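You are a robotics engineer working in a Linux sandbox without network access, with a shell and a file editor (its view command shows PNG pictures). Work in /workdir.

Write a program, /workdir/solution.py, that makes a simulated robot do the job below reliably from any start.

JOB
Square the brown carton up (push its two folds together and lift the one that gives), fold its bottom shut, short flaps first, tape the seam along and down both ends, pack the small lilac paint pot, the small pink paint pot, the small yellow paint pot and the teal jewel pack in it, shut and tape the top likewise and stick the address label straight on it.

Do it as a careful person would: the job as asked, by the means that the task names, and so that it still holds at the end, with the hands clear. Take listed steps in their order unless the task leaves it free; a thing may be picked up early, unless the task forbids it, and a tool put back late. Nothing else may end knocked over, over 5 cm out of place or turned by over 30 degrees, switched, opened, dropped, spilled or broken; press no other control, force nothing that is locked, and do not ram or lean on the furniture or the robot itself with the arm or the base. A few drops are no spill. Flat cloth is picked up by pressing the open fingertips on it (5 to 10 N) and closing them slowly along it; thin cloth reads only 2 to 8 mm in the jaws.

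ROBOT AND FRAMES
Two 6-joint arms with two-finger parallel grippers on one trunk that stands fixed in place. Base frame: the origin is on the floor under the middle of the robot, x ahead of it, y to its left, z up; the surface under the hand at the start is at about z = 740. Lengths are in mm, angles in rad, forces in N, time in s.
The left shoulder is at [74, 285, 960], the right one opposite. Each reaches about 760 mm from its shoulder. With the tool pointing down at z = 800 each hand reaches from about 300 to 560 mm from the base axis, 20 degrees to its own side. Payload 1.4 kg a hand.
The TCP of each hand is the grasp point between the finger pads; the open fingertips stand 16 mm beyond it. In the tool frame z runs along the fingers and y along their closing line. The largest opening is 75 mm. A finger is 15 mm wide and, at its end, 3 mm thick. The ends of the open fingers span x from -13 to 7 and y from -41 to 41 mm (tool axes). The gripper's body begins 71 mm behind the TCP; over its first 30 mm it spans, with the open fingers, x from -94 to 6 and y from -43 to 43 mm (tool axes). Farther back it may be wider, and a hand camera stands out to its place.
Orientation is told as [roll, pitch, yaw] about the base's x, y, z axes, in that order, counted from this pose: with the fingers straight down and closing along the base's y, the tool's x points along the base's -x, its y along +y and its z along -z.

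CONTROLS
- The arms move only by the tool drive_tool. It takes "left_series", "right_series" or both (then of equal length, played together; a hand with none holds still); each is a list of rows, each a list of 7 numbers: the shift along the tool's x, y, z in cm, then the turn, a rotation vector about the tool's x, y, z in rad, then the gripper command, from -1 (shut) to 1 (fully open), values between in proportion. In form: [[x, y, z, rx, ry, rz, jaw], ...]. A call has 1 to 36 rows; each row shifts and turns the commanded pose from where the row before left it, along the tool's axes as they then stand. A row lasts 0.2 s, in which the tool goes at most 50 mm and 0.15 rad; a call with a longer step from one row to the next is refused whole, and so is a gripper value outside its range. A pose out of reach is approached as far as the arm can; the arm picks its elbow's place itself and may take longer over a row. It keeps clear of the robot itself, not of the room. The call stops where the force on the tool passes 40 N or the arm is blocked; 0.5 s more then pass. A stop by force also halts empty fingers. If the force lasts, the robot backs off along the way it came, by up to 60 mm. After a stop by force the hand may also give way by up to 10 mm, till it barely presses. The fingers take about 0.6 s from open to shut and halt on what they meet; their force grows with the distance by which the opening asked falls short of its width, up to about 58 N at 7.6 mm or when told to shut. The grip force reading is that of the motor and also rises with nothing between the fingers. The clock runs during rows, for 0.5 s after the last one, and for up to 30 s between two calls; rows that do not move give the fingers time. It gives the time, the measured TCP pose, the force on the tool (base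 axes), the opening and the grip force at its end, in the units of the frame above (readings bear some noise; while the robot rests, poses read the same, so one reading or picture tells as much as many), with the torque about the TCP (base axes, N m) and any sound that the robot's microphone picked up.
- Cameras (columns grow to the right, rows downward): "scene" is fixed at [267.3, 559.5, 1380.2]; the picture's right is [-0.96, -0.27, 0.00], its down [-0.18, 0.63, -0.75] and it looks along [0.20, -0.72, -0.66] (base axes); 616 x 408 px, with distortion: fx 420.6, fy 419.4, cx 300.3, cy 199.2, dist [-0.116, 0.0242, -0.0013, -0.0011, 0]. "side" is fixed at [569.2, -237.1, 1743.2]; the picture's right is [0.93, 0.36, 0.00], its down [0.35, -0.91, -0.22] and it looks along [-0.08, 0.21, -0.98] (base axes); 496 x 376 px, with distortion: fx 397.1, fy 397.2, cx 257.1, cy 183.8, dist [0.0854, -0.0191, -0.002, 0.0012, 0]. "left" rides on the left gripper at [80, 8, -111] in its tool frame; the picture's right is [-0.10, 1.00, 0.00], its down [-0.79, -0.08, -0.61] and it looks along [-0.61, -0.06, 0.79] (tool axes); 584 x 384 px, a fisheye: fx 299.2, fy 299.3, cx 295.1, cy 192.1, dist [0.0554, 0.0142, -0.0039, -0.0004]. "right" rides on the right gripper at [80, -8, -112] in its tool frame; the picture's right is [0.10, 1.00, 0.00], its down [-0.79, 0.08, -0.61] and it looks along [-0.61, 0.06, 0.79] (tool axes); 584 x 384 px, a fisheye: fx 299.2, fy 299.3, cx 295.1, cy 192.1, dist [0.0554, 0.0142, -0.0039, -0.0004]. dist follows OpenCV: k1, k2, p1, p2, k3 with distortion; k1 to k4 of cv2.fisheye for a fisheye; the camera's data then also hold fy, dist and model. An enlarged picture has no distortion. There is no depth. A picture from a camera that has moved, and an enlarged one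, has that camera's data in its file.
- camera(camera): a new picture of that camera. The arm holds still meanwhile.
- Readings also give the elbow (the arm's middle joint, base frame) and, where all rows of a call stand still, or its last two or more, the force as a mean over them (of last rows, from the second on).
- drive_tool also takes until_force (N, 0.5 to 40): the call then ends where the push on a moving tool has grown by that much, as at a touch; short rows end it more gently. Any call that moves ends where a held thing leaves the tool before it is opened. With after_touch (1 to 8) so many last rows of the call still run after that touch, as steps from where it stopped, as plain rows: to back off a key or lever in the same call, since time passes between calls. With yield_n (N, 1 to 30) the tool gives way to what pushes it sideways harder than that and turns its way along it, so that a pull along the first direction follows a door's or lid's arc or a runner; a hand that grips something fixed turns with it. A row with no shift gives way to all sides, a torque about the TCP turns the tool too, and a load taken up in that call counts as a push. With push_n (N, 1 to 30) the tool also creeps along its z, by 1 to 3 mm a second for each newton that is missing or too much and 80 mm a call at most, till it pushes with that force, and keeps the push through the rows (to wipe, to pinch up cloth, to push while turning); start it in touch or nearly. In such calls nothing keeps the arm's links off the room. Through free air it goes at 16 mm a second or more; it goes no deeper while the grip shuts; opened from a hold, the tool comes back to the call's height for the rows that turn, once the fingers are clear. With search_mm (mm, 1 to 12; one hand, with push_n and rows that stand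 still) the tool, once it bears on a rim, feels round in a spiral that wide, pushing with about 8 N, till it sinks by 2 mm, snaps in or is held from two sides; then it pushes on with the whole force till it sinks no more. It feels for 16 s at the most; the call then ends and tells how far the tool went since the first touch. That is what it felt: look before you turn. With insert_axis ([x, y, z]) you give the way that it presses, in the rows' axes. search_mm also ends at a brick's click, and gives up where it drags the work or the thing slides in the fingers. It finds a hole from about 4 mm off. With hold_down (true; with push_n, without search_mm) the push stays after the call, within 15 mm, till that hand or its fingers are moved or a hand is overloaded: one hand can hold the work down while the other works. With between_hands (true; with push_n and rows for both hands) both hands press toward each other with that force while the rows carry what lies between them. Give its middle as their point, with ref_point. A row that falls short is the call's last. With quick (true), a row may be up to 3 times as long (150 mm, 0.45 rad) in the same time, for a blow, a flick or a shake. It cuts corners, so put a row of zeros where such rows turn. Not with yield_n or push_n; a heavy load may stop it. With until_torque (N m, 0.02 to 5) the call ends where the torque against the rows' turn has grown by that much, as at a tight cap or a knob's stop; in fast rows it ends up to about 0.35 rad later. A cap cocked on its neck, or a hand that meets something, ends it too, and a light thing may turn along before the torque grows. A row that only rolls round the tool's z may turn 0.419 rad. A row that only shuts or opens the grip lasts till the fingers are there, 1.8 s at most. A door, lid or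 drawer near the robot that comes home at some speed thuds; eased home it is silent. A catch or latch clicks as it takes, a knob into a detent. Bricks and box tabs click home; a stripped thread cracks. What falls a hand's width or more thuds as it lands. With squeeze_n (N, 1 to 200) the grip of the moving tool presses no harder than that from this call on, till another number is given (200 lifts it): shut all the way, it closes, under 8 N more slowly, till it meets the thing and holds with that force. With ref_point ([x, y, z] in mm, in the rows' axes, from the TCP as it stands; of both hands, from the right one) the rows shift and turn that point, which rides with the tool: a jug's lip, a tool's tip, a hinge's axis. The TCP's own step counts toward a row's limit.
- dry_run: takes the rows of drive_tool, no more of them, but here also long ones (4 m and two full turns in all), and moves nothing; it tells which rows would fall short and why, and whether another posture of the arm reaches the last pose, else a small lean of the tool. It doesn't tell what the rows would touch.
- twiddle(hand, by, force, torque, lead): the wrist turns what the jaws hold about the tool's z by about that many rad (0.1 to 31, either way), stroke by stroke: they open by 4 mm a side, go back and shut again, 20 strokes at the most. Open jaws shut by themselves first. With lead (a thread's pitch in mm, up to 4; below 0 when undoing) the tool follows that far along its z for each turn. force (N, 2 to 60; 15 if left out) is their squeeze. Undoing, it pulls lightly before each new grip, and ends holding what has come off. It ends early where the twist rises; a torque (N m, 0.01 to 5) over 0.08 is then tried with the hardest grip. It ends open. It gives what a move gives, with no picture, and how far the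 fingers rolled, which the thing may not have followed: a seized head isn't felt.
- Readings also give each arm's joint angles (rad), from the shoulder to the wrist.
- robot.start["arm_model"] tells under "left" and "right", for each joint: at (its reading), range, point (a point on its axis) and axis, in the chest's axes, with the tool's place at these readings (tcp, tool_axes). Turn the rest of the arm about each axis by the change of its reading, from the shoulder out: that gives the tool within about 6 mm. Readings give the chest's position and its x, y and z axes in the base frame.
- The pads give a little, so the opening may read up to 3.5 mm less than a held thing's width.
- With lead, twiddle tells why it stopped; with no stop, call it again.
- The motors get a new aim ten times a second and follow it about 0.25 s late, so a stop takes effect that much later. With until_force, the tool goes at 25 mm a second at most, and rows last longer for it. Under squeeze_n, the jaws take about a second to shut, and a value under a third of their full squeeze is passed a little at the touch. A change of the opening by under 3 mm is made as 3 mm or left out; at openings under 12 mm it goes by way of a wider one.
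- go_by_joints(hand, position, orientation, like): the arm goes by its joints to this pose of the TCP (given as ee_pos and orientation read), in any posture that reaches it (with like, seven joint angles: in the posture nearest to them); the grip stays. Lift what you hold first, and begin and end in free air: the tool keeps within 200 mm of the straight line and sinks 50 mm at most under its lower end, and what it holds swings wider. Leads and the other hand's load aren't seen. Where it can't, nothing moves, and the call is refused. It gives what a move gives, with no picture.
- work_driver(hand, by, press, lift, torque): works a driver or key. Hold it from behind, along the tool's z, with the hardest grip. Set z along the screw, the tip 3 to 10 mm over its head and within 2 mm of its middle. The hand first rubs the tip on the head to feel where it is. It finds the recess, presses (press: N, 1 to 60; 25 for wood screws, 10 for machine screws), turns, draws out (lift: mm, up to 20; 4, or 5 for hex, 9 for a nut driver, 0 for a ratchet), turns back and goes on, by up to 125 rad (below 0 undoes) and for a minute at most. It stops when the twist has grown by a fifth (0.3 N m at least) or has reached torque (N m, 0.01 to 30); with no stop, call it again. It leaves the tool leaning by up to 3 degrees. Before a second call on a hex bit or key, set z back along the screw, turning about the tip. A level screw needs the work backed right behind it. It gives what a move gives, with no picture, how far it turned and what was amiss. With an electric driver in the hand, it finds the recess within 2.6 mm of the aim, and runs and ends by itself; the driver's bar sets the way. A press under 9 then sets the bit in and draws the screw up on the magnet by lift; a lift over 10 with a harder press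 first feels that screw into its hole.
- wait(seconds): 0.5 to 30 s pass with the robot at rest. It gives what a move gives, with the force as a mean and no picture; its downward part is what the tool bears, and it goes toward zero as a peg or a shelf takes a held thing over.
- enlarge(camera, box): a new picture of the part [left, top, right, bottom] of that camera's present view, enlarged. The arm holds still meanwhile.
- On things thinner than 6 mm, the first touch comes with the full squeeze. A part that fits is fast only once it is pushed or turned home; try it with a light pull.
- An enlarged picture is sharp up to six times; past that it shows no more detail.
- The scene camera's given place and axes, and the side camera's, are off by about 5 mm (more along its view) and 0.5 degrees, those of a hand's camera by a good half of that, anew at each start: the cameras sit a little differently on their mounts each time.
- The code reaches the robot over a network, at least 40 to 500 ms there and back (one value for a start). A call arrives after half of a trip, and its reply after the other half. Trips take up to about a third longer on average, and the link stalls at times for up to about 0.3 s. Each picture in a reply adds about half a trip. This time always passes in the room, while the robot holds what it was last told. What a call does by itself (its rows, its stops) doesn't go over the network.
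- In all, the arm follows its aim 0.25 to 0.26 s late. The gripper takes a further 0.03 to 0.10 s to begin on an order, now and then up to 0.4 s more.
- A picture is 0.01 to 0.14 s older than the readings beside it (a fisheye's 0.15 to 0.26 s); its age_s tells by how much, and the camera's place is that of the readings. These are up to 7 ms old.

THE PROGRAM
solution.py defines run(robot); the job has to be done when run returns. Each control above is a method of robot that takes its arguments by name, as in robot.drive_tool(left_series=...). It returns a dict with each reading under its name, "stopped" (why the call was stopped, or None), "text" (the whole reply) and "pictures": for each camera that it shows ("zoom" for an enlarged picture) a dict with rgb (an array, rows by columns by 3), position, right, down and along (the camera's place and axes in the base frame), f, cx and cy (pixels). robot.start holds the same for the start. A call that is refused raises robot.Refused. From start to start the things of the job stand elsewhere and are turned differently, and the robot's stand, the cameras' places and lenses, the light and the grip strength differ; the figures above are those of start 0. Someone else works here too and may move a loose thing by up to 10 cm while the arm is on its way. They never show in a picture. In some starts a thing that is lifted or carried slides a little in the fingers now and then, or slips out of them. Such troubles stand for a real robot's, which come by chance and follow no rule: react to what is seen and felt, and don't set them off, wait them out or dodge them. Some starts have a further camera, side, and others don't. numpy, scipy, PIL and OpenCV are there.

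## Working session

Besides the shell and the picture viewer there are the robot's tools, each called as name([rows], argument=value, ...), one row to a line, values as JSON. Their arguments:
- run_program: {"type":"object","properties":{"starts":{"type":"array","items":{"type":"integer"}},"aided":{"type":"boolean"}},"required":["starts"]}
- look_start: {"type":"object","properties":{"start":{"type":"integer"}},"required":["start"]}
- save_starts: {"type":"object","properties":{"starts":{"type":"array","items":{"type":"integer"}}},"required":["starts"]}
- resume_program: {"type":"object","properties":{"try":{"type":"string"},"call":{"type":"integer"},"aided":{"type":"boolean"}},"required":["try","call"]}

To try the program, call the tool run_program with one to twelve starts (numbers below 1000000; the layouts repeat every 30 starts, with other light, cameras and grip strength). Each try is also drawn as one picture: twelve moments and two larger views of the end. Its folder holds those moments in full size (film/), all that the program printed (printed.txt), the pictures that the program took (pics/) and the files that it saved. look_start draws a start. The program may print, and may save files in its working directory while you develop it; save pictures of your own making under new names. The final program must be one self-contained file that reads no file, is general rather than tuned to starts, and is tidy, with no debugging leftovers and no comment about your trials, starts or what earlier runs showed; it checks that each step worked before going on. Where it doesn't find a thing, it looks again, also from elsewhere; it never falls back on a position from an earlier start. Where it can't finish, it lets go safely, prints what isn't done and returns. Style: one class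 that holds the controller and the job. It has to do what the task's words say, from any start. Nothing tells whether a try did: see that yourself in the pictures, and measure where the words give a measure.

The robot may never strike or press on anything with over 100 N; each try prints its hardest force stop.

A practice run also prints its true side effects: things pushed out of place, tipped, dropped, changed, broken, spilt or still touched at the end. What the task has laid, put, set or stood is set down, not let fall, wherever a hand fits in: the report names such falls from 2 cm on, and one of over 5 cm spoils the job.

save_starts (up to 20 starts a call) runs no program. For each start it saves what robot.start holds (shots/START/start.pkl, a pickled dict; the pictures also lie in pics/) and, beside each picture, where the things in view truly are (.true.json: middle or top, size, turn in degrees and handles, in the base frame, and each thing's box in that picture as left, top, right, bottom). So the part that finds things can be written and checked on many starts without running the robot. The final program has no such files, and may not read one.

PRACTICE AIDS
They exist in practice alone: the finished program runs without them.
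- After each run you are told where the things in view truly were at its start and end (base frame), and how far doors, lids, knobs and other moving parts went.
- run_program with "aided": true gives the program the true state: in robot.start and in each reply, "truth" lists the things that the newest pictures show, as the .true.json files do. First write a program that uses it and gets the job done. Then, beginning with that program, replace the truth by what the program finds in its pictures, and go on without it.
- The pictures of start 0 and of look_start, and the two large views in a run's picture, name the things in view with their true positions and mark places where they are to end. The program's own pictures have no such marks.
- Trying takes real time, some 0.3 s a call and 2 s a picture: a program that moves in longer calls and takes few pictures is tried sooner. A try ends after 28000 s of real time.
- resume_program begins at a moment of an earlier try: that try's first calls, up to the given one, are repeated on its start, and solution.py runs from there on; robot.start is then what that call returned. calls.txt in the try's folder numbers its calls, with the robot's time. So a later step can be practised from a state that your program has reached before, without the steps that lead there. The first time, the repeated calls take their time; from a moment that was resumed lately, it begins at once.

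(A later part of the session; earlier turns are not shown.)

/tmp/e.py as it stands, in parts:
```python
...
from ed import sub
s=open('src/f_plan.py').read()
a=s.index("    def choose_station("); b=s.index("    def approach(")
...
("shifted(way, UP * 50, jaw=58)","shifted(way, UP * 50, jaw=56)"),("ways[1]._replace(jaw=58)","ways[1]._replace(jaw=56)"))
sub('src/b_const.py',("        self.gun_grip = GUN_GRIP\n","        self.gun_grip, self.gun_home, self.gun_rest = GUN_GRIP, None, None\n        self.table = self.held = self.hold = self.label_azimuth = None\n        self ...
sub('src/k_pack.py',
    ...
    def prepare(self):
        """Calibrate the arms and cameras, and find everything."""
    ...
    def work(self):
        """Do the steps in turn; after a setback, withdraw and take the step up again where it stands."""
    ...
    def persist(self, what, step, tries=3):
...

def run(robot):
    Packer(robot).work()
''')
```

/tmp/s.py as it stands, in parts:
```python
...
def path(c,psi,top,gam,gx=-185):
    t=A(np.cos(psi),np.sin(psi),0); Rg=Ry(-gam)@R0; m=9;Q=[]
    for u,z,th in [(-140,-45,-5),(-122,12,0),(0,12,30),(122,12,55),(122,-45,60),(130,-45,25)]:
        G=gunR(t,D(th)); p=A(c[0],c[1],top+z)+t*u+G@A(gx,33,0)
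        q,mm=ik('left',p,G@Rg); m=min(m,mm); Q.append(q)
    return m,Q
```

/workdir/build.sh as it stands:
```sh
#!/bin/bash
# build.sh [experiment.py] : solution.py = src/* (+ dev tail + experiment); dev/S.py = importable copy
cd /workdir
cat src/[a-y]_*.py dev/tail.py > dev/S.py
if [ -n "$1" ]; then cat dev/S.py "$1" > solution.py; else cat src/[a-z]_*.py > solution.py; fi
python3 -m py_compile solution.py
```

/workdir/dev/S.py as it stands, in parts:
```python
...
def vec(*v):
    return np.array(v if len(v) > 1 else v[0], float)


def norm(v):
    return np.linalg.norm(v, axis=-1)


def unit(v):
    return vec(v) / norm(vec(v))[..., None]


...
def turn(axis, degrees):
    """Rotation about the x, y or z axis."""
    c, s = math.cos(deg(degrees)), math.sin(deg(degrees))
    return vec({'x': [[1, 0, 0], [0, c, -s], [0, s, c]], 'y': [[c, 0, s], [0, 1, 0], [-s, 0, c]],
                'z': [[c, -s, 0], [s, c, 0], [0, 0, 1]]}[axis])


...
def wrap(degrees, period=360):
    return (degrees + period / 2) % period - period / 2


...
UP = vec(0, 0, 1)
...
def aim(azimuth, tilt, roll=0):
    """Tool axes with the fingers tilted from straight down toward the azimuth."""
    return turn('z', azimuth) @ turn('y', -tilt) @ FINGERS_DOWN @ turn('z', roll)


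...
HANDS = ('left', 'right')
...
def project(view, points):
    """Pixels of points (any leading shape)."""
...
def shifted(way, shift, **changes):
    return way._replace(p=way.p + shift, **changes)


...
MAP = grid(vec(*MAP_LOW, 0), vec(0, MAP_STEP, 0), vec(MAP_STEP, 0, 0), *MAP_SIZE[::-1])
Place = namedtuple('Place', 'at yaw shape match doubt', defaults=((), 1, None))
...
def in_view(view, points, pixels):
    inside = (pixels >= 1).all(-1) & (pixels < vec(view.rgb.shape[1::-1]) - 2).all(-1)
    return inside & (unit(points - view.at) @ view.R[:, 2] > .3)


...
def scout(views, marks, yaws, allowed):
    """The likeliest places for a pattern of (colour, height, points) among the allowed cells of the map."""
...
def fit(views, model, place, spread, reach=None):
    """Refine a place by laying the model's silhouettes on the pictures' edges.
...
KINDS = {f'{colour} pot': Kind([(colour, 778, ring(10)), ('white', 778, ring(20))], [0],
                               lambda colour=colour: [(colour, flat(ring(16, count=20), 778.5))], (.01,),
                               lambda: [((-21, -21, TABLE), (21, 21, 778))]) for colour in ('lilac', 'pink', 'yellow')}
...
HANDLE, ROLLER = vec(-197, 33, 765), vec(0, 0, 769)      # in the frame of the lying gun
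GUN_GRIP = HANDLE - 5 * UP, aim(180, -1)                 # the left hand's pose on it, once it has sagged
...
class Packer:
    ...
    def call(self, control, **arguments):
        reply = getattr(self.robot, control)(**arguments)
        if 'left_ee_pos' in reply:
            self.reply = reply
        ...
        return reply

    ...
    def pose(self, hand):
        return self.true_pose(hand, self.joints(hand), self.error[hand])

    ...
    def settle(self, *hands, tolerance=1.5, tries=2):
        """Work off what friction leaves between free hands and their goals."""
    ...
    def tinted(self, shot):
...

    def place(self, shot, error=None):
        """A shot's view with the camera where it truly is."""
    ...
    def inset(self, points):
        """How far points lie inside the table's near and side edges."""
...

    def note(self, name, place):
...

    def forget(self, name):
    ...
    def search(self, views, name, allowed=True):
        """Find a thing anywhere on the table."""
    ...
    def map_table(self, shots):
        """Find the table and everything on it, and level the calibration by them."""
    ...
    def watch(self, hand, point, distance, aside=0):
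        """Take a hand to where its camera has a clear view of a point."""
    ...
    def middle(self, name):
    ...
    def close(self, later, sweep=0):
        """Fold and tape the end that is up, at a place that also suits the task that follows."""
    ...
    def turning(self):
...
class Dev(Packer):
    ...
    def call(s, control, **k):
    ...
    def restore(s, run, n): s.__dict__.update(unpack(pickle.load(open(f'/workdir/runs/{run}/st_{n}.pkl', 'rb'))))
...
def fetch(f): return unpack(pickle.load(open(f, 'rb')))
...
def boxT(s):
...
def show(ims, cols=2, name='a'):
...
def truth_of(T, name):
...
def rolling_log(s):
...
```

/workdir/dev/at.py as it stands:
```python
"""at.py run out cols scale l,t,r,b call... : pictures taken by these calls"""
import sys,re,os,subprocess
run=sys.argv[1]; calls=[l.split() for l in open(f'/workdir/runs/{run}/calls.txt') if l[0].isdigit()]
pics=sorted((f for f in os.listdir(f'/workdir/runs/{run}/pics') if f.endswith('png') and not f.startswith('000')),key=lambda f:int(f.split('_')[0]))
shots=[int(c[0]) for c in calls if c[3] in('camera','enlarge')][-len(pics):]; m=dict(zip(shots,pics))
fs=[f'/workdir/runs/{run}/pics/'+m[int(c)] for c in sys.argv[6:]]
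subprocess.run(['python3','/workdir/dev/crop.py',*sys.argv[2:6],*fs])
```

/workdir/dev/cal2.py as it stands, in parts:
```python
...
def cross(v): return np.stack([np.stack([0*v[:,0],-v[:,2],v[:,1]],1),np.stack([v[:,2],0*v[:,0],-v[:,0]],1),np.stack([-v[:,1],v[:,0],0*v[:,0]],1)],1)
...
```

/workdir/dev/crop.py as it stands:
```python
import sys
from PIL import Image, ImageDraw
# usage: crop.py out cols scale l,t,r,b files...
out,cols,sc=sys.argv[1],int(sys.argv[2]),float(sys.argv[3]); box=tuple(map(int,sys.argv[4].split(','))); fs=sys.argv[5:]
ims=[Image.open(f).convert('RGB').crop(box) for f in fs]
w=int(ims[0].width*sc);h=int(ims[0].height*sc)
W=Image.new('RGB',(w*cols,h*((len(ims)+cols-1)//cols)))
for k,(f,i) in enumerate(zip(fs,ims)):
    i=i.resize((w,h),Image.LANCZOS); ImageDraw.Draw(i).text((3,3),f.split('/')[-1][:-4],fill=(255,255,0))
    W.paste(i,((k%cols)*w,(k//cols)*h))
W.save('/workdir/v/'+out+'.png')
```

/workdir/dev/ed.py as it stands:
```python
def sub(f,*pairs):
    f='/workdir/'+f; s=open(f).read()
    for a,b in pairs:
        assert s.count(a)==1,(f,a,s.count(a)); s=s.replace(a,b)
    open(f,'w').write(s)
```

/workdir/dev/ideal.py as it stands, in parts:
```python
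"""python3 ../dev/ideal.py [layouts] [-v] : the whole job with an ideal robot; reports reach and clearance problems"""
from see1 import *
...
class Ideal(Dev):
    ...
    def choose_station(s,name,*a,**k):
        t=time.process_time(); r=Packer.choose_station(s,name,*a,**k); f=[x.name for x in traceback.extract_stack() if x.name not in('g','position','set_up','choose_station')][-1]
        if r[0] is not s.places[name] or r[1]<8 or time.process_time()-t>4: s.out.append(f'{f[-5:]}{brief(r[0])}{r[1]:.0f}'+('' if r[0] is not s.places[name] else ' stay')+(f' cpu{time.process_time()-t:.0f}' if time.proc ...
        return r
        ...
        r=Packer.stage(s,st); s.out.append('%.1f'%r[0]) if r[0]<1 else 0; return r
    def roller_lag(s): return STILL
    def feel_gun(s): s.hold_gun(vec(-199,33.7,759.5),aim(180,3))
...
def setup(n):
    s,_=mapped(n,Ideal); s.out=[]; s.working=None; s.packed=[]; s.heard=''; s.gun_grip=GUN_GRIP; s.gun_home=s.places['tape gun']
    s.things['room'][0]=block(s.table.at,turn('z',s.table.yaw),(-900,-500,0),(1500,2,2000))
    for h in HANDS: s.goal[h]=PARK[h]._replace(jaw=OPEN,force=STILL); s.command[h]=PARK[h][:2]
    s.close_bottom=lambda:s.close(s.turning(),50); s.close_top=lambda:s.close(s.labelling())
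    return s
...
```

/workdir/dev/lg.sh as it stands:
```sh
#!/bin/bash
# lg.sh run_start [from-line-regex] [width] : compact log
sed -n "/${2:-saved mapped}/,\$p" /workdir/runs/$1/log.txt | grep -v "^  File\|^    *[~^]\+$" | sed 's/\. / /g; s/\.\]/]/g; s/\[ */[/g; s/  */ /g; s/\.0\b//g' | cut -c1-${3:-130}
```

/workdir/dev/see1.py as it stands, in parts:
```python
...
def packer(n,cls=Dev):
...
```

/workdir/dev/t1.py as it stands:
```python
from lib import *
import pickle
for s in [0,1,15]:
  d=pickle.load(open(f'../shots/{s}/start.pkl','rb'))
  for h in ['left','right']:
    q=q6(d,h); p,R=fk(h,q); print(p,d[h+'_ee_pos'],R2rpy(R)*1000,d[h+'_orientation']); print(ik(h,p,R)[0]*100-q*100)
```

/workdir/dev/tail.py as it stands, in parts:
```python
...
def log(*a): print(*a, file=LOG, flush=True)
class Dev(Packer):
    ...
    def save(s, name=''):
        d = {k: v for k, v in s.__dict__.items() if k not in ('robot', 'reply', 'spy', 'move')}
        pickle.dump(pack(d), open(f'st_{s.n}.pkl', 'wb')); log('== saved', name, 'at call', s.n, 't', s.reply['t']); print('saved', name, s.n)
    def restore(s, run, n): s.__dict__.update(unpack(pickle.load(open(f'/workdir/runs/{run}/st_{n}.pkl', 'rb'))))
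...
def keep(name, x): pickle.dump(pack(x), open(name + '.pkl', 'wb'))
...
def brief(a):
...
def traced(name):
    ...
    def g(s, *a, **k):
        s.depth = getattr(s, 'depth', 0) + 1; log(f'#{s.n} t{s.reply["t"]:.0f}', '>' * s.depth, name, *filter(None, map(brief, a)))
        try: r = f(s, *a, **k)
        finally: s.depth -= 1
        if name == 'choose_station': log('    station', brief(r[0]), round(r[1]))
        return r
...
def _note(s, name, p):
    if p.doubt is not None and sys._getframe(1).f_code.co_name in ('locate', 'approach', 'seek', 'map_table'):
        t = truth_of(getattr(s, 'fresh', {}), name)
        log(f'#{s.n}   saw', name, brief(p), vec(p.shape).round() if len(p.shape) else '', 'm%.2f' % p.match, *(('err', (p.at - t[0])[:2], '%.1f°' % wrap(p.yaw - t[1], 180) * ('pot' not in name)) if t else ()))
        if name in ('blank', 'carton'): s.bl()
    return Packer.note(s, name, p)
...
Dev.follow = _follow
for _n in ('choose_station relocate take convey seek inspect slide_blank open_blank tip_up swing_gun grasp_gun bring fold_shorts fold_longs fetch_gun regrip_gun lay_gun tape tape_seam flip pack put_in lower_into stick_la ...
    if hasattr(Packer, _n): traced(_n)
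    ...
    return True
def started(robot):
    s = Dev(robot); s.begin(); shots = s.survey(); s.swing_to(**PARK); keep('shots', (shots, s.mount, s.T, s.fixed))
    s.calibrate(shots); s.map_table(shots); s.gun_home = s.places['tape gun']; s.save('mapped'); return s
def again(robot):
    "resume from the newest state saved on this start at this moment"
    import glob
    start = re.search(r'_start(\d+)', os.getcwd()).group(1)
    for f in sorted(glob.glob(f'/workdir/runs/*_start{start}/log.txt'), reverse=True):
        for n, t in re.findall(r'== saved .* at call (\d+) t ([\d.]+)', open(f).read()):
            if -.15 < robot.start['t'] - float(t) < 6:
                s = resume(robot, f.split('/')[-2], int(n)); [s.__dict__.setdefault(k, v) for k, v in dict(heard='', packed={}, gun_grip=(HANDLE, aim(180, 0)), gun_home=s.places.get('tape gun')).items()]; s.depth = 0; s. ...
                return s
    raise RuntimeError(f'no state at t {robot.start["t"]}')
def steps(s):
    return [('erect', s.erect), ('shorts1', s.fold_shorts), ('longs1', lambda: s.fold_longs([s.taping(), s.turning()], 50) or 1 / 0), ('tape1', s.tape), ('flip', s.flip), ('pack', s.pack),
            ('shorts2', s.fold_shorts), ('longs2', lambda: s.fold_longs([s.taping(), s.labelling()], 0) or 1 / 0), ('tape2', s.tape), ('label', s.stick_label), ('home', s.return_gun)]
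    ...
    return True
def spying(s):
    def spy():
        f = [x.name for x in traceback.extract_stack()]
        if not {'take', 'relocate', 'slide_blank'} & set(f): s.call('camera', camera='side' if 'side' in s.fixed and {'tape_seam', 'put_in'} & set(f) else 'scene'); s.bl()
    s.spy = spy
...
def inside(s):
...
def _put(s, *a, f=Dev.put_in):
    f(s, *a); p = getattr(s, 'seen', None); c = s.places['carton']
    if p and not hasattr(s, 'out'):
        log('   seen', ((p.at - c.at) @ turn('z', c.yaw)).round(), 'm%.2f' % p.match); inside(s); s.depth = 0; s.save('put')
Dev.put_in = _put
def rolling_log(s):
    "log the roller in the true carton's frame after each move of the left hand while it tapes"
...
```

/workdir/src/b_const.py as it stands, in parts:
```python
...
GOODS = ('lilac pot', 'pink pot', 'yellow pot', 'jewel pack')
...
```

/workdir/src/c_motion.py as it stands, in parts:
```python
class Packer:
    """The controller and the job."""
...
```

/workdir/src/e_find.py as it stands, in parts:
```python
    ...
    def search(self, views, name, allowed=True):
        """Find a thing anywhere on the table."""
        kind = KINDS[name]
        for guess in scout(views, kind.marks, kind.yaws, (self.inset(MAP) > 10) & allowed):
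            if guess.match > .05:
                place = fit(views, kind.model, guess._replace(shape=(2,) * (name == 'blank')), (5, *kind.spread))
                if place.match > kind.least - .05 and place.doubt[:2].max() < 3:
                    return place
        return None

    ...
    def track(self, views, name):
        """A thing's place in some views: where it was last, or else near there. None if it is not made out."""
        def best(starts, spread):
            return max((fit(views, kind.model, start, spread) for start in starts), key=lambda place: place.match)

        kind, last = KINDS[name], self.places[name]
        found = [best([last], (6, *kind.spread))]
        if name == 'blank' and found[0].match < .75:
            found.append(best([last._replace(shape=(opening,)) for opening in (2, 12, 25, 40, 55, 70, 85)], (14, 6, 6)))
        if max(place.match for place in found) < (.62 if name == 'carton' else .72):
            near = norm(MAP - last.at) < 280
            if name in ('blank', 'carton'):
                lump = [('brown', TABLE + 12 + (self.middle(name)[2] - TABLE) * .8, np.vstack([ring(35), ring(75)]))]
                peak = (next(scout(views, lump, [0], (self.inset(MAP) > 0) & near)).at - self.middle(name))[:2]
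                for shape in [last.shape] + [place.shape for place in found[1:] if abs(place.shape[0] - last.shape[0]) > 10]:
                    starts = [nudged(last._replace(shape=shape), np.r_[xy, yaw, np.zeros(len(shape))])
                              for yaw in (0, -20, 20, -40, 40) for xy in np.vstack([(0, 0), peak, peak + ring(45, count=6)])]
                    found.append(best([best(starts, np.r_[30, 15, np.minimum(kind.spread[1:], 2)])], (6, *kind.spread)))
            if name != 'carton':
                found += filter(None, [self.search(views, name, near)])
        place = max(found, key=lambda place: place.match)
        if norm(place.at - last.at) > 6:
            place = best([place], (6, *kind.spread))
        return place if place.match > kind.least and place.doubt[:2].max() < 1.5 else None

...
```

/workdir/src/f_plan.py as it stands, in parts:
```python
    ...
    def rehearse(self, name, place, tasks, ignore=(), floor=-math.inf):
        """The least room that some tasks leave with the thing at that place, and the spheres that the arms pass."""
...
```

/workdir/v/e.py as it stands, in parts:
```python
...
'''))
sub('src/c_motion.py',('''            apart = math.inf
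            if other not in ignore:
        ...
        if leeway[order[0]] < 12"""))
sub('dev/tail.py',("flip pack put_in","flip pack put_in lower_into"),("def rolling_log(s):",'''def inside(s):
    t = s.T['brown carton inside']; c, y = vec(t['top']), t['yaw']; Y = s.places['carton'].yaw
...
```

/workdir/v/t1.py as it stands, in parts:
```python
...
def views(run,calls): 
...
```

```bash
cd /workdir; python3 - <<'E'
s=open('/tmp/e.py').read()
head=s[:s.index("s=open('src/f_plan.py')")]
rest=s[s.index("sub('src/b_const.py'"):].replace("sub('src/b_const.py'","sub('src/c_motion.py'",1)
open('/tmp/e2.py','w').write(head+rest)
E
python3 /tmp/e2.py && ls src && python3 - <<'E'
import sys; sys.path.insert(0,'dev')
from ed import sub
s=open('dev/tail.py').read()
a=s.index("def started(robot):"); b=s.index("def again(robot):")
s=s[:a]+'''def started(robot):
    s = Dev(robot); s.prepare(); s.save('mapped'); return s
def _map(s, shots):
    keep('shots', (shots, s.mount, s.T, s.fixed)); Packer.map_table(s, shots)
Dev.map_table = _map
'''+s[b:]
a=s.index("def steps(s):"); b=s.index("def spying(s):")
s=s[:a]+'''def _persist(s, what, step, tries=3):
    def logged():
        try: step()
        except Exception as e:
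            log('!! TROUBLE', what, repr(e)[:200], [(f.name, f.lineno) for f in traceback.extract_tb(e.__traceback__) if f.name not in ('g', 'logged', '<lambda>')][-6:]); raise
    if what in getattr(s, 'done', ()): return True
    if getattr(s, 'stop_after', None) in getattr(s, 'done', ()): return True
    ok = Packer.persist(s, what, logged, tries); s.depth = 0
    if ok and 'clear' not in what: s.done = [*getattr(s, 'done', ()), what]; s.save(what.split()[0] + ' ' + what.split()[-1])
    return ok
Dev.persist = _persist
def _saving(name):
    f = getattr(Dev, name)
    def g(s, *a, **k):
        r = f(s, *a, **k); d = s.depth; s.save(name); s.depth = d; return r
    setattr(Dev, name, g)
for _n in ('fold_shorts', 'fold_longs'): _saving(_n)
STEPS = ['find the things', 'square the carton up', 'shut and tape the bottom', 'turn the carton over', 'pack the goods', 'shut and tape the top', 'stick the label on', 'put the tape gun back']
def carry_on(s, first=None, last=None):
    "first, last: indices into STEPS"
    if first is not None: s.done = STEPS[:first]
    s.stop_after = None if last is None else STEPS[last]; s.work()
'''+s[b:]
s=s.replace("dict(heard='', packed={}, gun_grip=(HANDLE, aim(180, 0)), gun_home=s.places.get('tape gun'))","dict(gun_rest=None, held=None, label_azimuth=None)")
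s=s.replace("if name == 'choose_station': log('    station', brief(r[0]), round(r[1]))","if name == 'choose_station': log('    station', brief(r[0]), 'stay' if r[0] is s.places[a[0]] else '' if r[1] is r[0] else 'via ' + brief(r[1]))")
s=s.replace("log('== saved', name, 'at call', s.n, 't', s.reply['t']); print('saved', name, s.n)","log('== saved', name, 'at call', s.n, 't', s.reply['t'])")
s=s.replace("""    f(s, *a); p = getattr(s, 'seen', None); c = s.places['carton']
    if p and not hasattr(s, 'out'):
        log('   seen', ((p.at - c.at) @ turn('z', c.yaw)).round(), 'm%.2f' % p.match); inside(s); s.depth = 0; s.save('put')
""","""    f(s, *a)
    if not hasattr(s, 'out'):
        with contextlib.suppress(Exception): inside(s)
        if len(s.packed) != 2: s.save('put')
""")
s=s.replace("'locate', 'approach', 'seek', 'map_table')","'locate', 'approach', 'seek', 'map_table', 'tell_apart')").replace("lower_into stick_label","lower_into withdraw set_down stick_label")
open('dev/tail.py','w').write(s)
open('x/e2.py','w').write("def run(robot):\n    s=Dev(robot); spying(s); carry_on(s)\n")
sub('dev/ideal.py',
("if r[0] is not s.places[name] or r[1]<8 or time.process_time()-t>4: s.out.append(f'{f[-5:]}{brief(r[0])}{r[1]:.0f}'+","v=s.rehearse(name,r[0],a[2],GOODS)[0]\n        if r[0] is not s.places[name] or v<8 or time.process_time()-t>4: s.out.append(f'{f[-5:]}{brief(r[0])}{min(v,14):.0f}'+('' if r[1] is r[0] else ' via'+brief(r[1]))+"),
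("s.gun_grip=GUN_GRIP; s.gun_home","s.gun_grip=GUN_GRIP; s.depth=0; s.gun_home"),
("    def roller_lag(s)","    def tell_apart(s,st):\n        s.forget('blank'); s.note('carton',st['carton']); [s.watch(h,s.middle('carton'),400) for h in HANDS]; return 'carton'\n    def roller_lag(s)"))
E
./build.sh x/e2.py; cd v; export OMP_NUM_THREADS=1 OPENBLAS_NUM_THREADS=1; time python3 ../dev/ideal.py 6 7 2>&1 | cut -c1-900
```

```text
a_math.py
b_const.py
b_see.py
c_motion.py
d_calib.py
e_find.py
f_plan.py
g_goods.py
h_erect.py
i_fold.py
j_tape.py
k_pack.py
l_label.py
m_job.py
z_run.py
== 6: sim 1177 cpu 40: erect(400 120 110°)11 via(364 191 149°) cpu18; reloc jewel(528 -150>560 -220); erect(400 95 102°)14; reloc lilac(614 -124>620 -280); horts(425 45 90°)14; longs(425 45 28°)14; 1.0; h_gun(360 528 85°)14; pack(405 10 35°)14; pack(405 10 52°)14; 0.4; 0.9; reloc pink(706 -60>540 -200); horts(425 45 90°)14; longs(425 45 28°)14; 0.8
== 7: sim 1081 cpu 22: erect(375 80 103°)14; horts(400 4 90°)14; longs(400 4 22°)14; 0.9; h_gun(408 414 70°)14; pack(380 -56 35°)14; pack(380 -56 52°)14; 0.4; 0.9; horts(400 -21 90°)14;  !fold_shorts[3] l:cmdarm-1 r:cmdarm-1; longs(425 29 28°)14; 1.0
real	0m41.138s
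user	1m3.152s
sys	0m0.149s
```

```bash
cd /workdir/v; cat > t5.py <<'E'
from t1 import *
s,shots=packer(2); shots,mount,T,fixed=fetch('../runs/079_start2/shots.pkl'); s.mount=mount; s.T=T
s.restore('079_start2',30); print(sorted(s.places), T.keys())
sh=[s.tinted(x) for x in shots]; V=[s.place(x) for x in sh]
for name in GOODS:
    t=truth_of(T,name); p=s.search(V,name); q=fit(V,KINDS[name].model,Place(t[0]*(1,1,0),t[1]),(5,*KINDS[name].spread)); print(name,t[0],p and (brief(p),round(p.match,2)),brief(q),round(q.match,2),q.doubt,[ (brief(g),round(float(g.match),2)) for g in scout(V,KINDS[name].marks,KINDS[name].yaws,s.inset(MAP)>10)])
t=truth_of(T,'lilac pot')[0]; ims=[]
for v in V:
    u=project(v,t)
    if in_view(v,t,u): u=u.astype(int); r=30; ims.append(cv2.resize(v.rgb[max(u[1]-r,0):u[1]+r,max(u[0]-r,0):u[0]+r],None,fx=2.5,fy=2.5))
show(ims,8)
for run,calls,pl in (('079_start7',(134,135,136,137),Place(vec(374,83,0),98,(93.,))),):
    V,T=views(run,calls); p=fit(V,lying_carton,pl,(6,4,3)); print(brief(p),p.shape,p.match,p.doubt)
E
export OMP_NUM_THREADS=1; python3 t5.py
```

```text
['blank', 'card', 'jewel pack', 'label', 'pink pot', 'tape gun', 'yellow pot'] dict_keys(['brown carton', 'small lilac paint pot', 'brown carton inside', 'small pink paint pot', 'small yellow paint pot', 'teal jewel pack', 'address label', 'brown carton front bottom flap', 'brown carton left bottom flap', 'label feeder', 'brown carton back bottom flap', 'brown carton left wall', 'brown carton right bottom flap', 'brown carton back wall', 'brown carton right wall', 'brown carton left top flap', 'red tape gun', 'folded teal t-shirt', 'brown carton back top flap', 'brown carton front top flap', 'carton leaflet', 'brown carton right top flap'])
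lilac pot [ 235. -481.  759.] None (234 -481 37°) 0.52 [3.1 3.4 0. ] [('(232 -488 0°)', 0.42), ('(456 -400 0°)', 0.13), ('(448 -484 0°)', 0.09)]
pink pot [ 315. -388.  759.] ('(313 -392 0°)', np.float64(0.86)) (313 -392 103°) 0.86 [0.7 0.8 0. ] [('(312 -392 0°)', 0.57), ('(456 -400 0°)', 0.13), ('(448 -484 0°)', 0.09)]
yellow pot [ 335. -298.  759.] ('(332 -302 0°)', np.float64(0.85)) (332 -302 -67°) 0.86 [0.3 0.3 0. ] [('(332 -304 0°)', 0.61), ('(456 -400 0°)', 0.13), ('(448 -484 0°)', 0.09)]
jewel pack [ 221. -327.  753.] ('(219 -330 139°)', np.float64(0.71)) (219 -330 -42°) 0.7 [0.4 0.4 0.8] [('(220 -328 150°)', 0.52), ('(432 -400 120°)', -0.06), ('(168 -280 0°)', -0.32)]
(374 83 98°) [92.6] 0.7824074074074074 [0.5 1.5 0.3 0.7]
```

View /workdir/v/a.png

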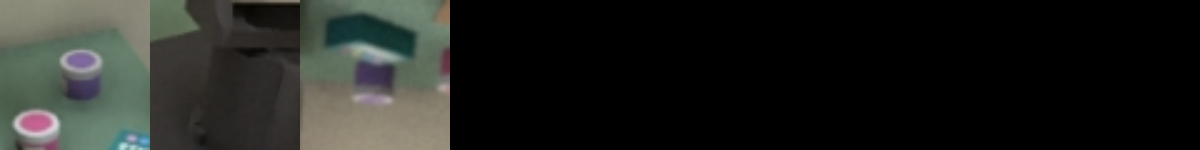

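```bash
cd /workdir; python3 - <<'E'
import sys; sys.path.insert(0,'dev')
from ed import sub
sub('src/e_find.py',("place.doubt[:2].max() < 3:","place.doubt[:2].max() < 4:"),("place.doubt[:2].max() < 1.5 else None","place.doubt[:2].max() < 2.2 else None"))
E
cat > x/e5.py <<'E'
def true_roller(s):
    "roller in the true carton's frame, from the truth"
    s.call('camera', camera='scene'); t = s.fresh.get('red tape gun')
    if not t: return None
    c, yaw = boxT(s); G = turn('z', s.places['carton'].yaw + wrap(yaw - s.places['carton'].yaw, 180))
    C, H = vec(t['centre']), vec(t['handles'][0]); Z = -G[:, 1]; u = unit(H - C); Z = unit(Z - u * (Z @ u)); w = np.cross(Z, u)
    a = math.atan2(-17, -87.5); X = u * math.cos(a) - w * math.sin(a); Y = np.cross(Z, X)
    return ((C + 141.5 * X - 50 * Y - vec(c[0], c[1], s.places['carton'].shape[0] + 1.7)) @ G).round(), t['tilt'], round(norm(H - C), 1)
def run(robot):
    s = again(robot); s.done = STEPS[:2]; rolling_log(s); m = s.move
    def move(left=None, right=None, **k):
        st = m(left, right, **k); f = [x.name for x in traceback.extract_stack()]
        if left is not None and 'start_tape' in f: log('          true', true_roller(s))
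        return st
    s.move = move; t = s.T['red tape gun']; log('lying', (vec(t['handles'][0]) - t['centre']) @ turn('z', t['yaw']))
    s.persist('shut and tape the bottom', lambda: s.close(s.turning(), 50), 1)
E
./build.sh x/e5.py
```

```text
(no output)
```

resume_program(try="079_start24", call=244, aided=true)

```text
start 24: the program ran to its end; ended at 607 s after 114 calls; force stops 0; side effects: none; picture: runs/080_start24/film.png
truly, at the start (base frame, mm): brown carton middle [411.0, 33.0, 742.0], turned -72.0 degrees; small lilac paint pot middle [312.0, -321.0, 759.0], turned 157.0 degrees; brown carton inside top [368.0, 19.0, 818.0], turned -72.0 degrees; small pink paint pot middle [469.0, -315.0, 759.0], turned -79.0 degrees; small yellow paint pot middle [297.0, -185.0, 759.0], turned -104.0 degrees; teal jewel pack middle [377.0, -411.0, 753.0], turned 26.0 degrees; address label middle [601.0, -312.0, 815.0], turned -96.0 degrees; brown carton left bottom flap middle [319.0, 39.0, 748.0], turned to 0.0 degrees (shut 90.0, open 0.0); brown carton front bottom flap middle [326.0, 5.0, 742.0], turned to 0.0 degrees (shut 90.0, open 0.0); brown carton left wall middle [400.0, 66.0, 748.0], turned to 2.0 degrees (shut 90.0, open 0.0); brown carton back bottom flap middle [374.0, -138.0, 751.0], turned to 0.0 degrees (shut 90.0, open 0.0); brown carton right bottom flap middle [388.0, -170.0, 744.0], turned to -0.0 degrees (shut 90.0, open 0.0); brown carton back wall middle [458.0, -110.0, 751.0], turned to 178.0 degrees (shut 90.0, open 0.0); brown carton left top flap middle [480.0, 93.0, 748.0], turned to 0.0 degrees (shut 90.0, open 0.0); brown carton front top flap middle [495.0, 61.0, 742.0], turned to 0.0 degrees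 (shut 90.0, open 0.0); label feeder middle [627.0, -314.0, 777.0], turned -96.0 degrees
truly, at the end (base frame, mm): brown carton middle [375.0, 72.0, 866.0], turned -155.0 degrees; small lilac paint pot middle [312.0, -321.0, 759.0], turned 157.0 degrees; brown carton inside top [407.0, 2.0, 911.0], turned -155.0 degrees; small pink paint pot middle [469.0, -315.0, 759.0], turned -79.0 degrees; small yellow paint pot middle [297.0, -185.0, 759.0], turned -104.0 degrees; teal jewel pack middle [377.0, -411.0, 753.0], turned 26.0 degrees; address label middle [601.0, -312.0, 815.0], turned -96.0 degrees; brown carton right bottom flap middle [338.0, -31.0, 912.0], turned to 92.4 degrees (shut 90.0, open 0.0); brown carton front bottom flap middle [391.0, 37.0, 917.0], turned to 90.5 degrees (shut 90.0, open 0.0); brown carton right wall middle [303.0, -46.0, 866.0], turned to 88.0 degrees (shut 90.0, open 0.0); brown carton back bottom flap middle [419.0, -35.0, 917.0], turned to 90.3 degrees (shut 90.0, open 0.0); brown carton back wall middle [435.0, -70.0, 866.0], turned to 92.0 degrees (shut 90.0, open 0.0); brown carton left bottom flap middle [471.0, 33.0, 911.0], turned to 93.5 degrees (shut 90.0, open 0.0); brown carton right top flap middle [303.0, -46.0, 782.0], turned to 0.0 degrees (shut 90.0, open 0.0); brown carton front top flap middle [376.0, 70.0, 778.0], turned to 2.0 degrees (shut 90.0, open 0.0); brown carton left wall middle [507.0, 47.0, 866.0], turned to 88.0 degrees (shut 90.0, open 0.0)
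truly, parts that move: brown carton left bottom flap turns from 90 (shut) to 0 (open) degrees: 0 at the start, 0 to 166.8 on the way, 93.5 at the end; brown carton front bottom flap turns from 90 (shut) to 0 (open) degrees: 0 at the start, -1.5 to 90.5 on the way, 90.5 at the end; brown carton left wall turns from 90 (shut) to 0 (open) degrees: 2 at the start, 2 to 135 on the way, 88 at the end; brown carton back bottom flap turns from 90 (shut) to 0 (open) degrees: 0 at the start, -1.6 to 90.4 on the way, 90.3 at the end; brown carton right bottom flap turns from 90 (shut) to 0 (open) degrees: -0 at the start, -0 to 164.6 on the way, 92.4 at the end; brown carton back wall turns from 90 (shut) to 0 (open) degrees: 178 at the start, 45 to 178 on the way, 92 at the end; brown carton left top flap turns from 90 (shut) to 0 (open) degrees: 0 at the start, 0 to 9.8 on the way, 1.1 at the end; brown carton front top flap turns from 90 (shut) to 0 (open) degrees: 0 at the start, -5.1 to 2.1 on the way, 2 at the end
```

```bash
cd /workdir; dev/lg.sh 080_start24 'lying' 170 | grep -v "T: " | grep -v "leg [12] l" | head -70
```

```text
lying [-94.3 -17.2 0 ]
#244 t422 > close 50
#244 t422 >> tape
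#244 t422 >>> choose_station carton (400 20 28°) 0 70
 station (401 8 25°) stay
#244 t422 >>> fetch_gun
#244 t422 >>>> choose_station tape gun (408 465 70°) 0 70
 station (408 465 70°) 
#244 t422 >>>> swing_gun (408 465 70°)
#244 t422 >>>>> grasp_gun
#250 saw tape gun (635 294 7°) m0.81 err [-3.4 7.5] 1.1°
#259 t443 >>>>> lay_gun (408 465 70°)
#267 saw tape gun (415 476 71°) m0.70 err [-0.3 8.9] 0.8°
#267 t450 >>>> choose_station tape gun (408 465 70°) 0 100
 station (408 465 70°) 
#267 t450 >>>> swing_gun (408 465 70°)
#267 t450 >>>>> grasp_gun
#271 saw tape gun (410 474 71°) m0.85 err [-5.2 7.2] 0.7°
#280 t464 >>>>> lay_gun (408 465 70°)
#288 saw tape gun (417 470 70°) m0.78 err [-1.7 7.9] 0.9°
#288 t470 >>>> choose_station tape gun (408 465 70°) 0 130
 station (417 470 70°) stay
#288 t470 >>>> grasp_gun
#292 saw tape gun (413 465 70°) m0.73 err [-5.7 2.6] 0.6°
#299 t488 >>> tape_seam
#304 grip [-200.4 33.7 758.5] turned [0 -0.3 -0.4] centre err [0.3 -2.1 0.8]
#308 saw carton (402 8 25°) [917 92 44 90 49 89] m0.93 err [-4.8 2.2] 0.3°
#309 leg 1 r err [-4 2 -2] F [1 -0 2] w0 
#311 leg 2 r err [-8 3 -0] F [-0 1 20] w0 
#315 roller [-141.8 6.9 -63.3] lag [-1.9 -5.5 6.3] lean -1 axis [-1.2 2 ] F [-1 0 -1]
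 true (array([-290., 6., -37]), 87, np.float64(95.4))
#319 roller [-129.4 0.9 -55.7] lag [-0.1 0.7 -1.3] lean -0 axis [-1.1 -0.4] F [-5 -3 -3]
 true (array([-277., 3., -31]), 89, np.float64(95.3))
#321 roller [-129.3 0.4 -25.1] lag [-0.3 1.2 1.1] lean -0 axis [-1.2 0 ] F [-4 1 -9]
 true (array([-278., 2., 2]), 88, np.float64(94.5))
#323 roller [-142.1 -2.1 -25.2] lag [-1.4 3.5 -4.8] lean -0 axis [-0.7 -0.4] F [-1 -0 -0]
 true (array([-291., 2., 2]), 89, np.float64(94.5))
#325 roller [-144.6 7.7 -64.4] lag [0.8 -6.4 7.4] lean 0 axis [-0.8 1.9] F [1 0 -2]
 true (array([-293., 9., -36]), 87, np.float64(95.7))
#329 roller [-127.7 1.5 -57.3] lag [-1.5 1 0.3] lean -1 axis [-1.1 -0.2] F [-8 -4 -4]
 true (array([-277., 3., -33]), 88, np.float64(95.3))
#331 note: None heard: rip
#331 roller [-127.2 5.8 -31.7] lag [-2.1 -3.2 7.7] lean -1 axis [-1.1 1.1] F [-7 -1 -9]
 true (array([-277., 8., -5]), 87, np.float64(94.4))
#333 roller [-101.5 -1.8 17.6] lag [-7.6 4.8 -1.6] lean 6 axis [-1.4 -0.5] F [-2 4 -8]
 true (array([-247., 2., 62]), 89, np.float64(95.2))
#335 note: None heard: rip, rip
#335 roller [-55.5 -1.5 12.2] lag [1.5 5.8 -0.2] lean 10 axis [-0.5 -0.3] F [-4 2 6]
#335 leg 5 l err [-1 -6 0] F [-4 0 6] w22 
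#336 leg 3 r err [2 -0 -3] F [4 1 -2] w0 
#337 note: None heard: rip, rip, rip
#337 roller [85.2 1 12.3] lag [3.2 4.6 -0.3] lean 10 axis [-0.2 0.1] F [-4 2 7]
#337 leg 6 l err [-2 -6 0] F [-4 0 7] w22 
#338 leg 4 r err [-4 0 -0] F [-1 -1 18] w0 
#339 note: None heard: rip
#340 roller [131.2 2.6 -17 ] lag [-1.2 3 -3 ] lean 50 axis [-0.2 -0.4] F [-9 5 -4]
#341 roller [119.9 1.8 -66.3] lag [1.1 3.6 -8.7] lean 57 axis [-0.3 -0.5] F [-5 4 -2]
#341 leg 8 l err [-2 -6 12] F [-6 2 -2] w22 
#342 roller [140.2 -4.9 -56.2] lag [-11.2 10.2 -18.8] lean 23 axis [-1.7 -2.7] F [10 -1 0]
#343 note: None heard: snap
#343 roller [135.9 -5.2 -54.5] lag [-7.3 9.6 -20.5] lean 24 axis [-1.3 -2.4] F [11 -2 0]
#344 roller [148.8 1.9 34.9] lag [-2.4 2.6 6.1] lean 25 axis [-0.4 -0.2] F [-0 2 -7]
#344 leg 10 l err [2 -2 -6] F [-1 2 -7] w22 
#345 leg 5 r err [4 1 2] F [-0 2 -2] w0 
#346 t587 >>> lay_gun (417 470 70°)
#352 t600 >>> inspect carton
#358 saw carton (402 4 25°) [917 92 85 90 86 82] m0.90 err [-4.9 2.1] 0°
== saved shut bottom at call 358 t 606.6
```

```bash
cd /workdir; ls runs/080_start24/film runs/080_start24/pics | tr '\n' ' ' | cut -c1-900; echo; grep -c . runs/080_start24/calls.txt; python3 dev/at.py 080_start24 out 4 3 330,120,450,240 315 319 321 323 325 329 331 333 2>&1 | tail -1;  awk '$4=="camera" && $1>310 && $1<336 {printf "%s ", $1}' runs/080_start24/calls.txt
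```

```text
runs/080_start24/film: 00_0s.png 01_30s.png 02_102s.png 03_131s.png 04_166s.png 05_301s.png 06_379s.png 07_471s.png 08_512s.png 09_522s.png 10_595s.png 11_607s.png  runs/080_start24/pics: 275_right.json 275_right.png 278_scene.json 278_scene.png 279_side.json 279_side.png 280_left.json 280_left.png 281_right.json 281_right.png 296_scene.json 296_scene.png 297_side.json 297_side.png 298_left.json 298_left.png 300_scene.json 300_scene.png 301_side.json 301_side.png 302_left.json 302_left.png 317_scene.json 317_scene.png 318_side.json 318_side.png 319_left.json 319_left.png 321_scene.json 321_scene.png 322_side.json 322_side.png 323_left.json 323_left.png 333_left.json 333_left.png 334_scene.json 334_scene.png 335_side.json 335_side.png 338_scene.json 338_scene.png 339_side.json 339_side.png 343_scene.json 343_scene.png 344_side.json 344_side.png 345_right.json 345_right.png 347_scene.json 

358
KeyError: 315
312 313 314 316 320 322 324 326 330 332 334 
```

```bash
cd /workdir; python3 dev/at.py 080_start24 out 4 3 310,120,430,240 316 320 322 324 326 330 332 334 2>&1 | tail -1
```

```text
(no output)
```

View /workdir/v/out.png

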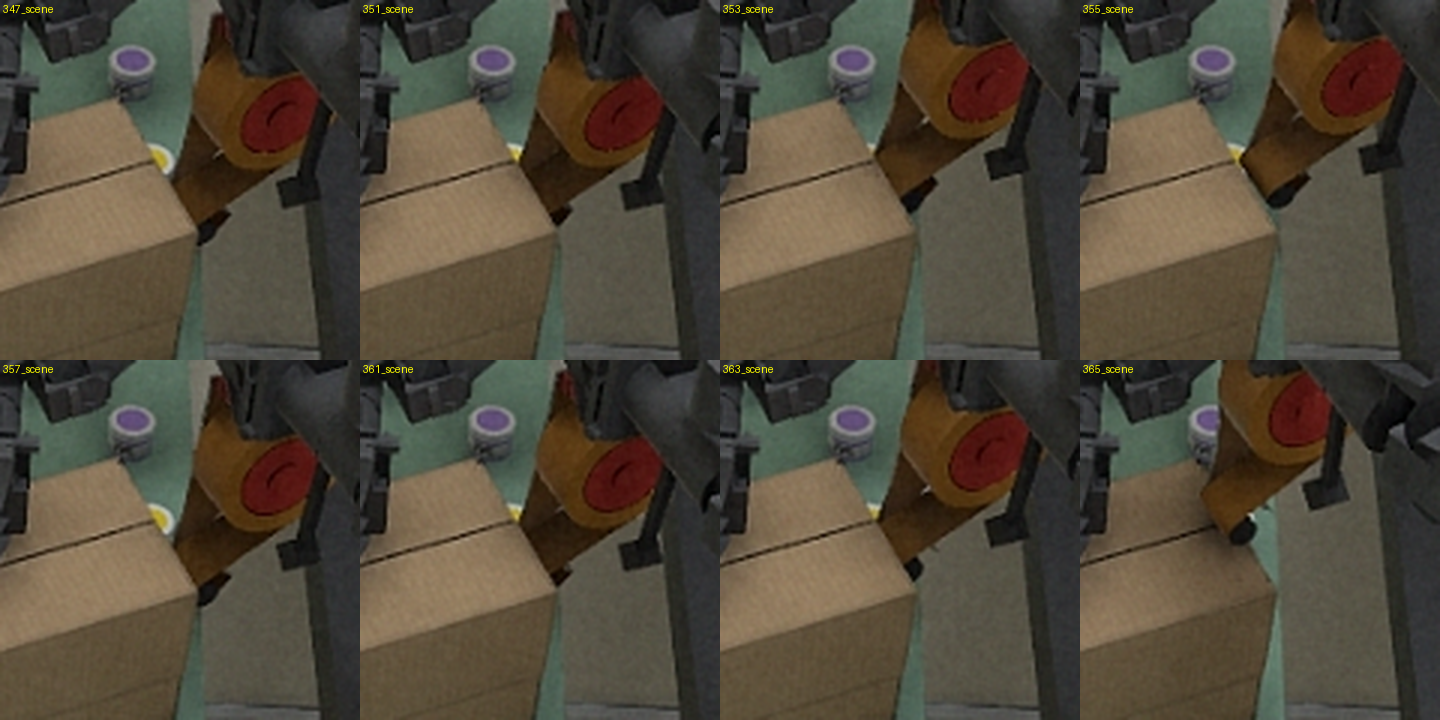

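```bash
cd /workdir; cat > x/e6.py <<'E'
class Stop(BaseException): pass
def trial(s, legs, y=0, twist=0, press=6, hold=4, lean_=0):
    c = s.places['carton']; G = turn('z', c.yaw); ct = s.contact['left']
    def mod(w, f=1):
        R = turn('z', twist) @ G @ turn('y', lean_) @ G.T @ w.R; return w._replace(p=w.p + w.R @ ct - R @ ct + G[:, 1] * y, R=R, force=w.force * f)
    s.move(left=mod(legs[1][1]), step=18); s.settle('left'); s.heard = ''
    s.move(left=mod(legs[2][0], press / 4), step=5, hold=hold); F = (vec(s.reply['left_ft_force']) @ G).round(); l1 = s.roller_lag()
    p, R = s.pose('left'); cc, yaw = boxT(s); Gt = turn('z', c.yaw + wrap(yaw - c.yaw, 180)); at = (p + R @ ct - cc) @ Gt; A = Gt.T @ R @ s.gun_grip[1].T
    s.move(left=mod(legs[3][0], press / 4), step=5, hold=1)
    log(f'#{s.n} TRIAL y{y} tw{twist} p{press} lean{lean_}: at', at[:2].round(), 'twist %.1f' % np.degrees(A[0, 2]), 'F', F, 'lagz %.0f' % s.roller_lag()[2], 'RIP' if 'rip' in s.heard else '-')
    if 'rip' in s.heard: raise Stop
    s.move(left=shifted(mod(legs[1][1]), 27 * UP))
def trials(s, legs):
    for k in TRIALS: trial(s, legs, **k)
    raise Stop
def run(robot):
    s = again(robot)
    def start_tape(legs):
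        del s.start_tape; s.legs = legs; s.save('before tape'); trials(s, legs)
    with contextlib.suppress(Stop):
        if hasattr(s, 'legs'): trials(s, s.legs)
        s.start_tape = start_tape; s.close(s.turning(), 50)
E
(cat x/e6.py; echo "TRIALS=[dict(press=p) for p in (1,2,3,3.5,4,4.5,5,5.5,6,7,8)]") > x/e7.py; ./build.sh x/e7.py
```

```text
(no output)
```

resume_program(try="079_start24", call=244, aided=true)

```text
start 24: the program ran to its end; ended at 533 s after 78 calls; force stops 0; side effects: class carton back is still touched; class carton front bottom is still touched; class gun is still touched; class carton back bottom is still touched; picture: runs/081_start24/film.png
truly, at the start (base frame, mm): brown carton middle [411.0, 33.0, 742.0], turned -72.0 degrees; small lilac paint pot middle [312.0, -321.0, 759.0], turned 157.0 degrees; brown carton inside top [368.0, 19.0, 818.0], turned -72.0 degrees; small pink paint pot middle [469.0, -315.0, 759.0], turned -79.0 degrees; small yellow paint pot middle [297.0, -185.0, 759.0], turned -104.0 degrees; teal jewel pack middle [377.0, -411.0, 753.0], turned 26.0 degrees; address label middle [601.0, -312.0, 815.0], turned -96.0 degrees; brown carton left bottom flap middle [319.0, 39.0, 748.0], turned to 0.0 degrees (shut 90.0, open 0.0); brown carton front bottom flap middle [326.0, 5.0, 742.0], turned to 0.0 degrees (shut 90.0, open 0.0); brown carton left wall middle [400.0, 66.0, 748.0], turned to 2.0 degrees (shut 90.0, open 0.0); brown carton back bottom flap middle [374.0, -138.0, 751.0], turned to 0.0 degrees (shut 90.0, open 0.0); brown carton right bottom flap middle [388.0, -170.0, 744.0], turned to -0.0 degrees (shut 90.0, open 0.0); brown carton back wall middle [458.0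, -110.0, 751.0], turned to 178.0 degrees (shut 90.0, open 0.0); brown carton left top flap middle [480.0, 93.0, 748.0], turned to 0.0 degrees (shut 90.0, open 0.0); brown carton front top flap middle [495.0, 61.0, 742.0], turned to 0.0 degrees (shut 90.0, open 0.0); label feeder middle [627.0, -314.0, 777.0], turned -96.0 degrees
truly, at the end (base frame, mm): brown carton middle [376.0, 68.0, 866.0], turned -156.0 degrees; small lilac paint pot middle [312.0, -321.0, 759.0], turned 157.0 degrees; brown carton inside top [408.0, -2.0, 911.0], turned -156.0 degrees; small pink paint pot middle [469.0, -315.0, 759.0], turned -79.0 degrees; small yellow paint pot middle [297.0, -185.0, 759.0], turned -104.0 degrees; teal jewel pack middle [377.0, -411.0, 753.0], turned 26.0 degrees; address label middle [601.0, -312.0, 815.0], turned -96.0 degrees; brown carton left bottom flap middle [472.0, 29.0, 911.0], turned to 93.5 degrees (shut 90.0, open 0.0); brown carton front bottom flap middle [392.0, 33.0, 917.0], turned to 90.5 degrees (shut 90.0, open 0.0); brown carton back bottom flap middle [420.0, -39.0, 918.0], turned to 88.6 degrees (shut 90.0, open 0.0); brown carton left wall middle [508.0, 43.0, 866.0], turned to 88.2 degrees (shut 90.0, open 0.0); red tape gun middle [243.0, -75.0, 1032.0], turned 104.0 degrees; brown carton back wall middle [435.0, -74.0, 866.0], turned to 91.8 degrees (shut 90.0, open 0.0); brown carton right bottom flap middle [339.0, -34.0, 912.0], turned to 92.4 degrees (shut 90.0, open 0.0); brown carton left top flap middle [507.0, 43.0, 781.0], turned to 1.1 degrees (shut 90.0, open 0.0); brown carton front top flap middle [376.0, 68.0, 778.0], turned to 0.2 degrees (shut 90.0, open 0.0)
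truly, parts that move: brown carton left bottom flap turns from 90 (shut) to 0 (open) degrees: 0 at the start, 0 to 93.6 on the way, 93.5 at the end; brown carton front bottom flap turns from 90 (shut) to 0 (open) degrees: 0 at the start, 0 to 90.5 on the way, 90.5 at the end; brown carton left wall turns from 90 (shut) to 0 (open) degrees: 2 at the start, 2 to 88.2 on the way, 88.2 at the end; brown carton back bottom flap turns from 90 (shut) to 0 (open) degrees: 0 at the start, 0 to 88.6 on the way, 88.6 at the end; brown carton right bottom flap turns from 90 (shut) to 0 (open) degrees: -0 at the start, -0 to 92.5 on the way, 92.4 at the end; brown carton back wall turns from 90 (shut) to 0 (open) degrees: 178 at the start, 91.8 to 178 on the way, 91.8 at the end; brown carton left top flap turns from 90 (shut) to 0 (open) degrees: 0 at the start, 0 to 1.1 on the way, 1.1 at the end; brown carton front top flap turns from 90 (shut) to 0 (open) degrees: 0 at the start, -0.5 to 0.5 on the way, 0.2 at the end
```

```bash
cd /workdir; dev/lg.sh 081_start24 'tape_seam' 170 | grep -v "T: "
```

```text
#278 t468 >>> tape_seam
#283 grip [-205.9 33.6 757.8] turned [0.1 -1.2 -0.8] centre err [0.2 -4.9 2.3]
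#287 saw carton (402 8 25°) [917 92 44 90 50 89] m0.94 err [-4.9 2.3] 0.3°
#288 leg 1 r err [-4 1 -3] F [0 0 3] w0 
#290 leg 2 r err [-8 2 0] F [-1 1 20] w0 
== saved before tape at call 293 t 492
#298 TRIAL y0 tw0 p1 lean0: at [-130 -0] twist -0.6 F [-2 -3 -4] lagz 0 -
#304 TRIAL y0 tw0 p2 lean0: at [-130 -0] twist -0.1 F [-4 -1 -3] lagz 4 -
#310 TRIAL y0 tw0 p3 lean0: at [-130 1] twist -0.7 F [-4 -2 -4] lagz 3 -
#316 TRIAL y0 tw0 p3.5 lean0: at [-130 2] twist -0.6 F [-5 -4 -4] lagz -1 -
#322 note: None heard: rip
#322 TRIAL y0 tw0 p4 lean0: at [-130 -2] twist -1.7 F [-6 -2 -3] lagz 2 RIP
```

```bash
cd /workdir; (cat x/e6.py; echo "TRIALS=[dict(press=7,y=y) for y in (30,24,19,15,12,9,6,3,0)]") > x/e7.py; ./build.sh x/e7.py
```

```text
(no output)
```

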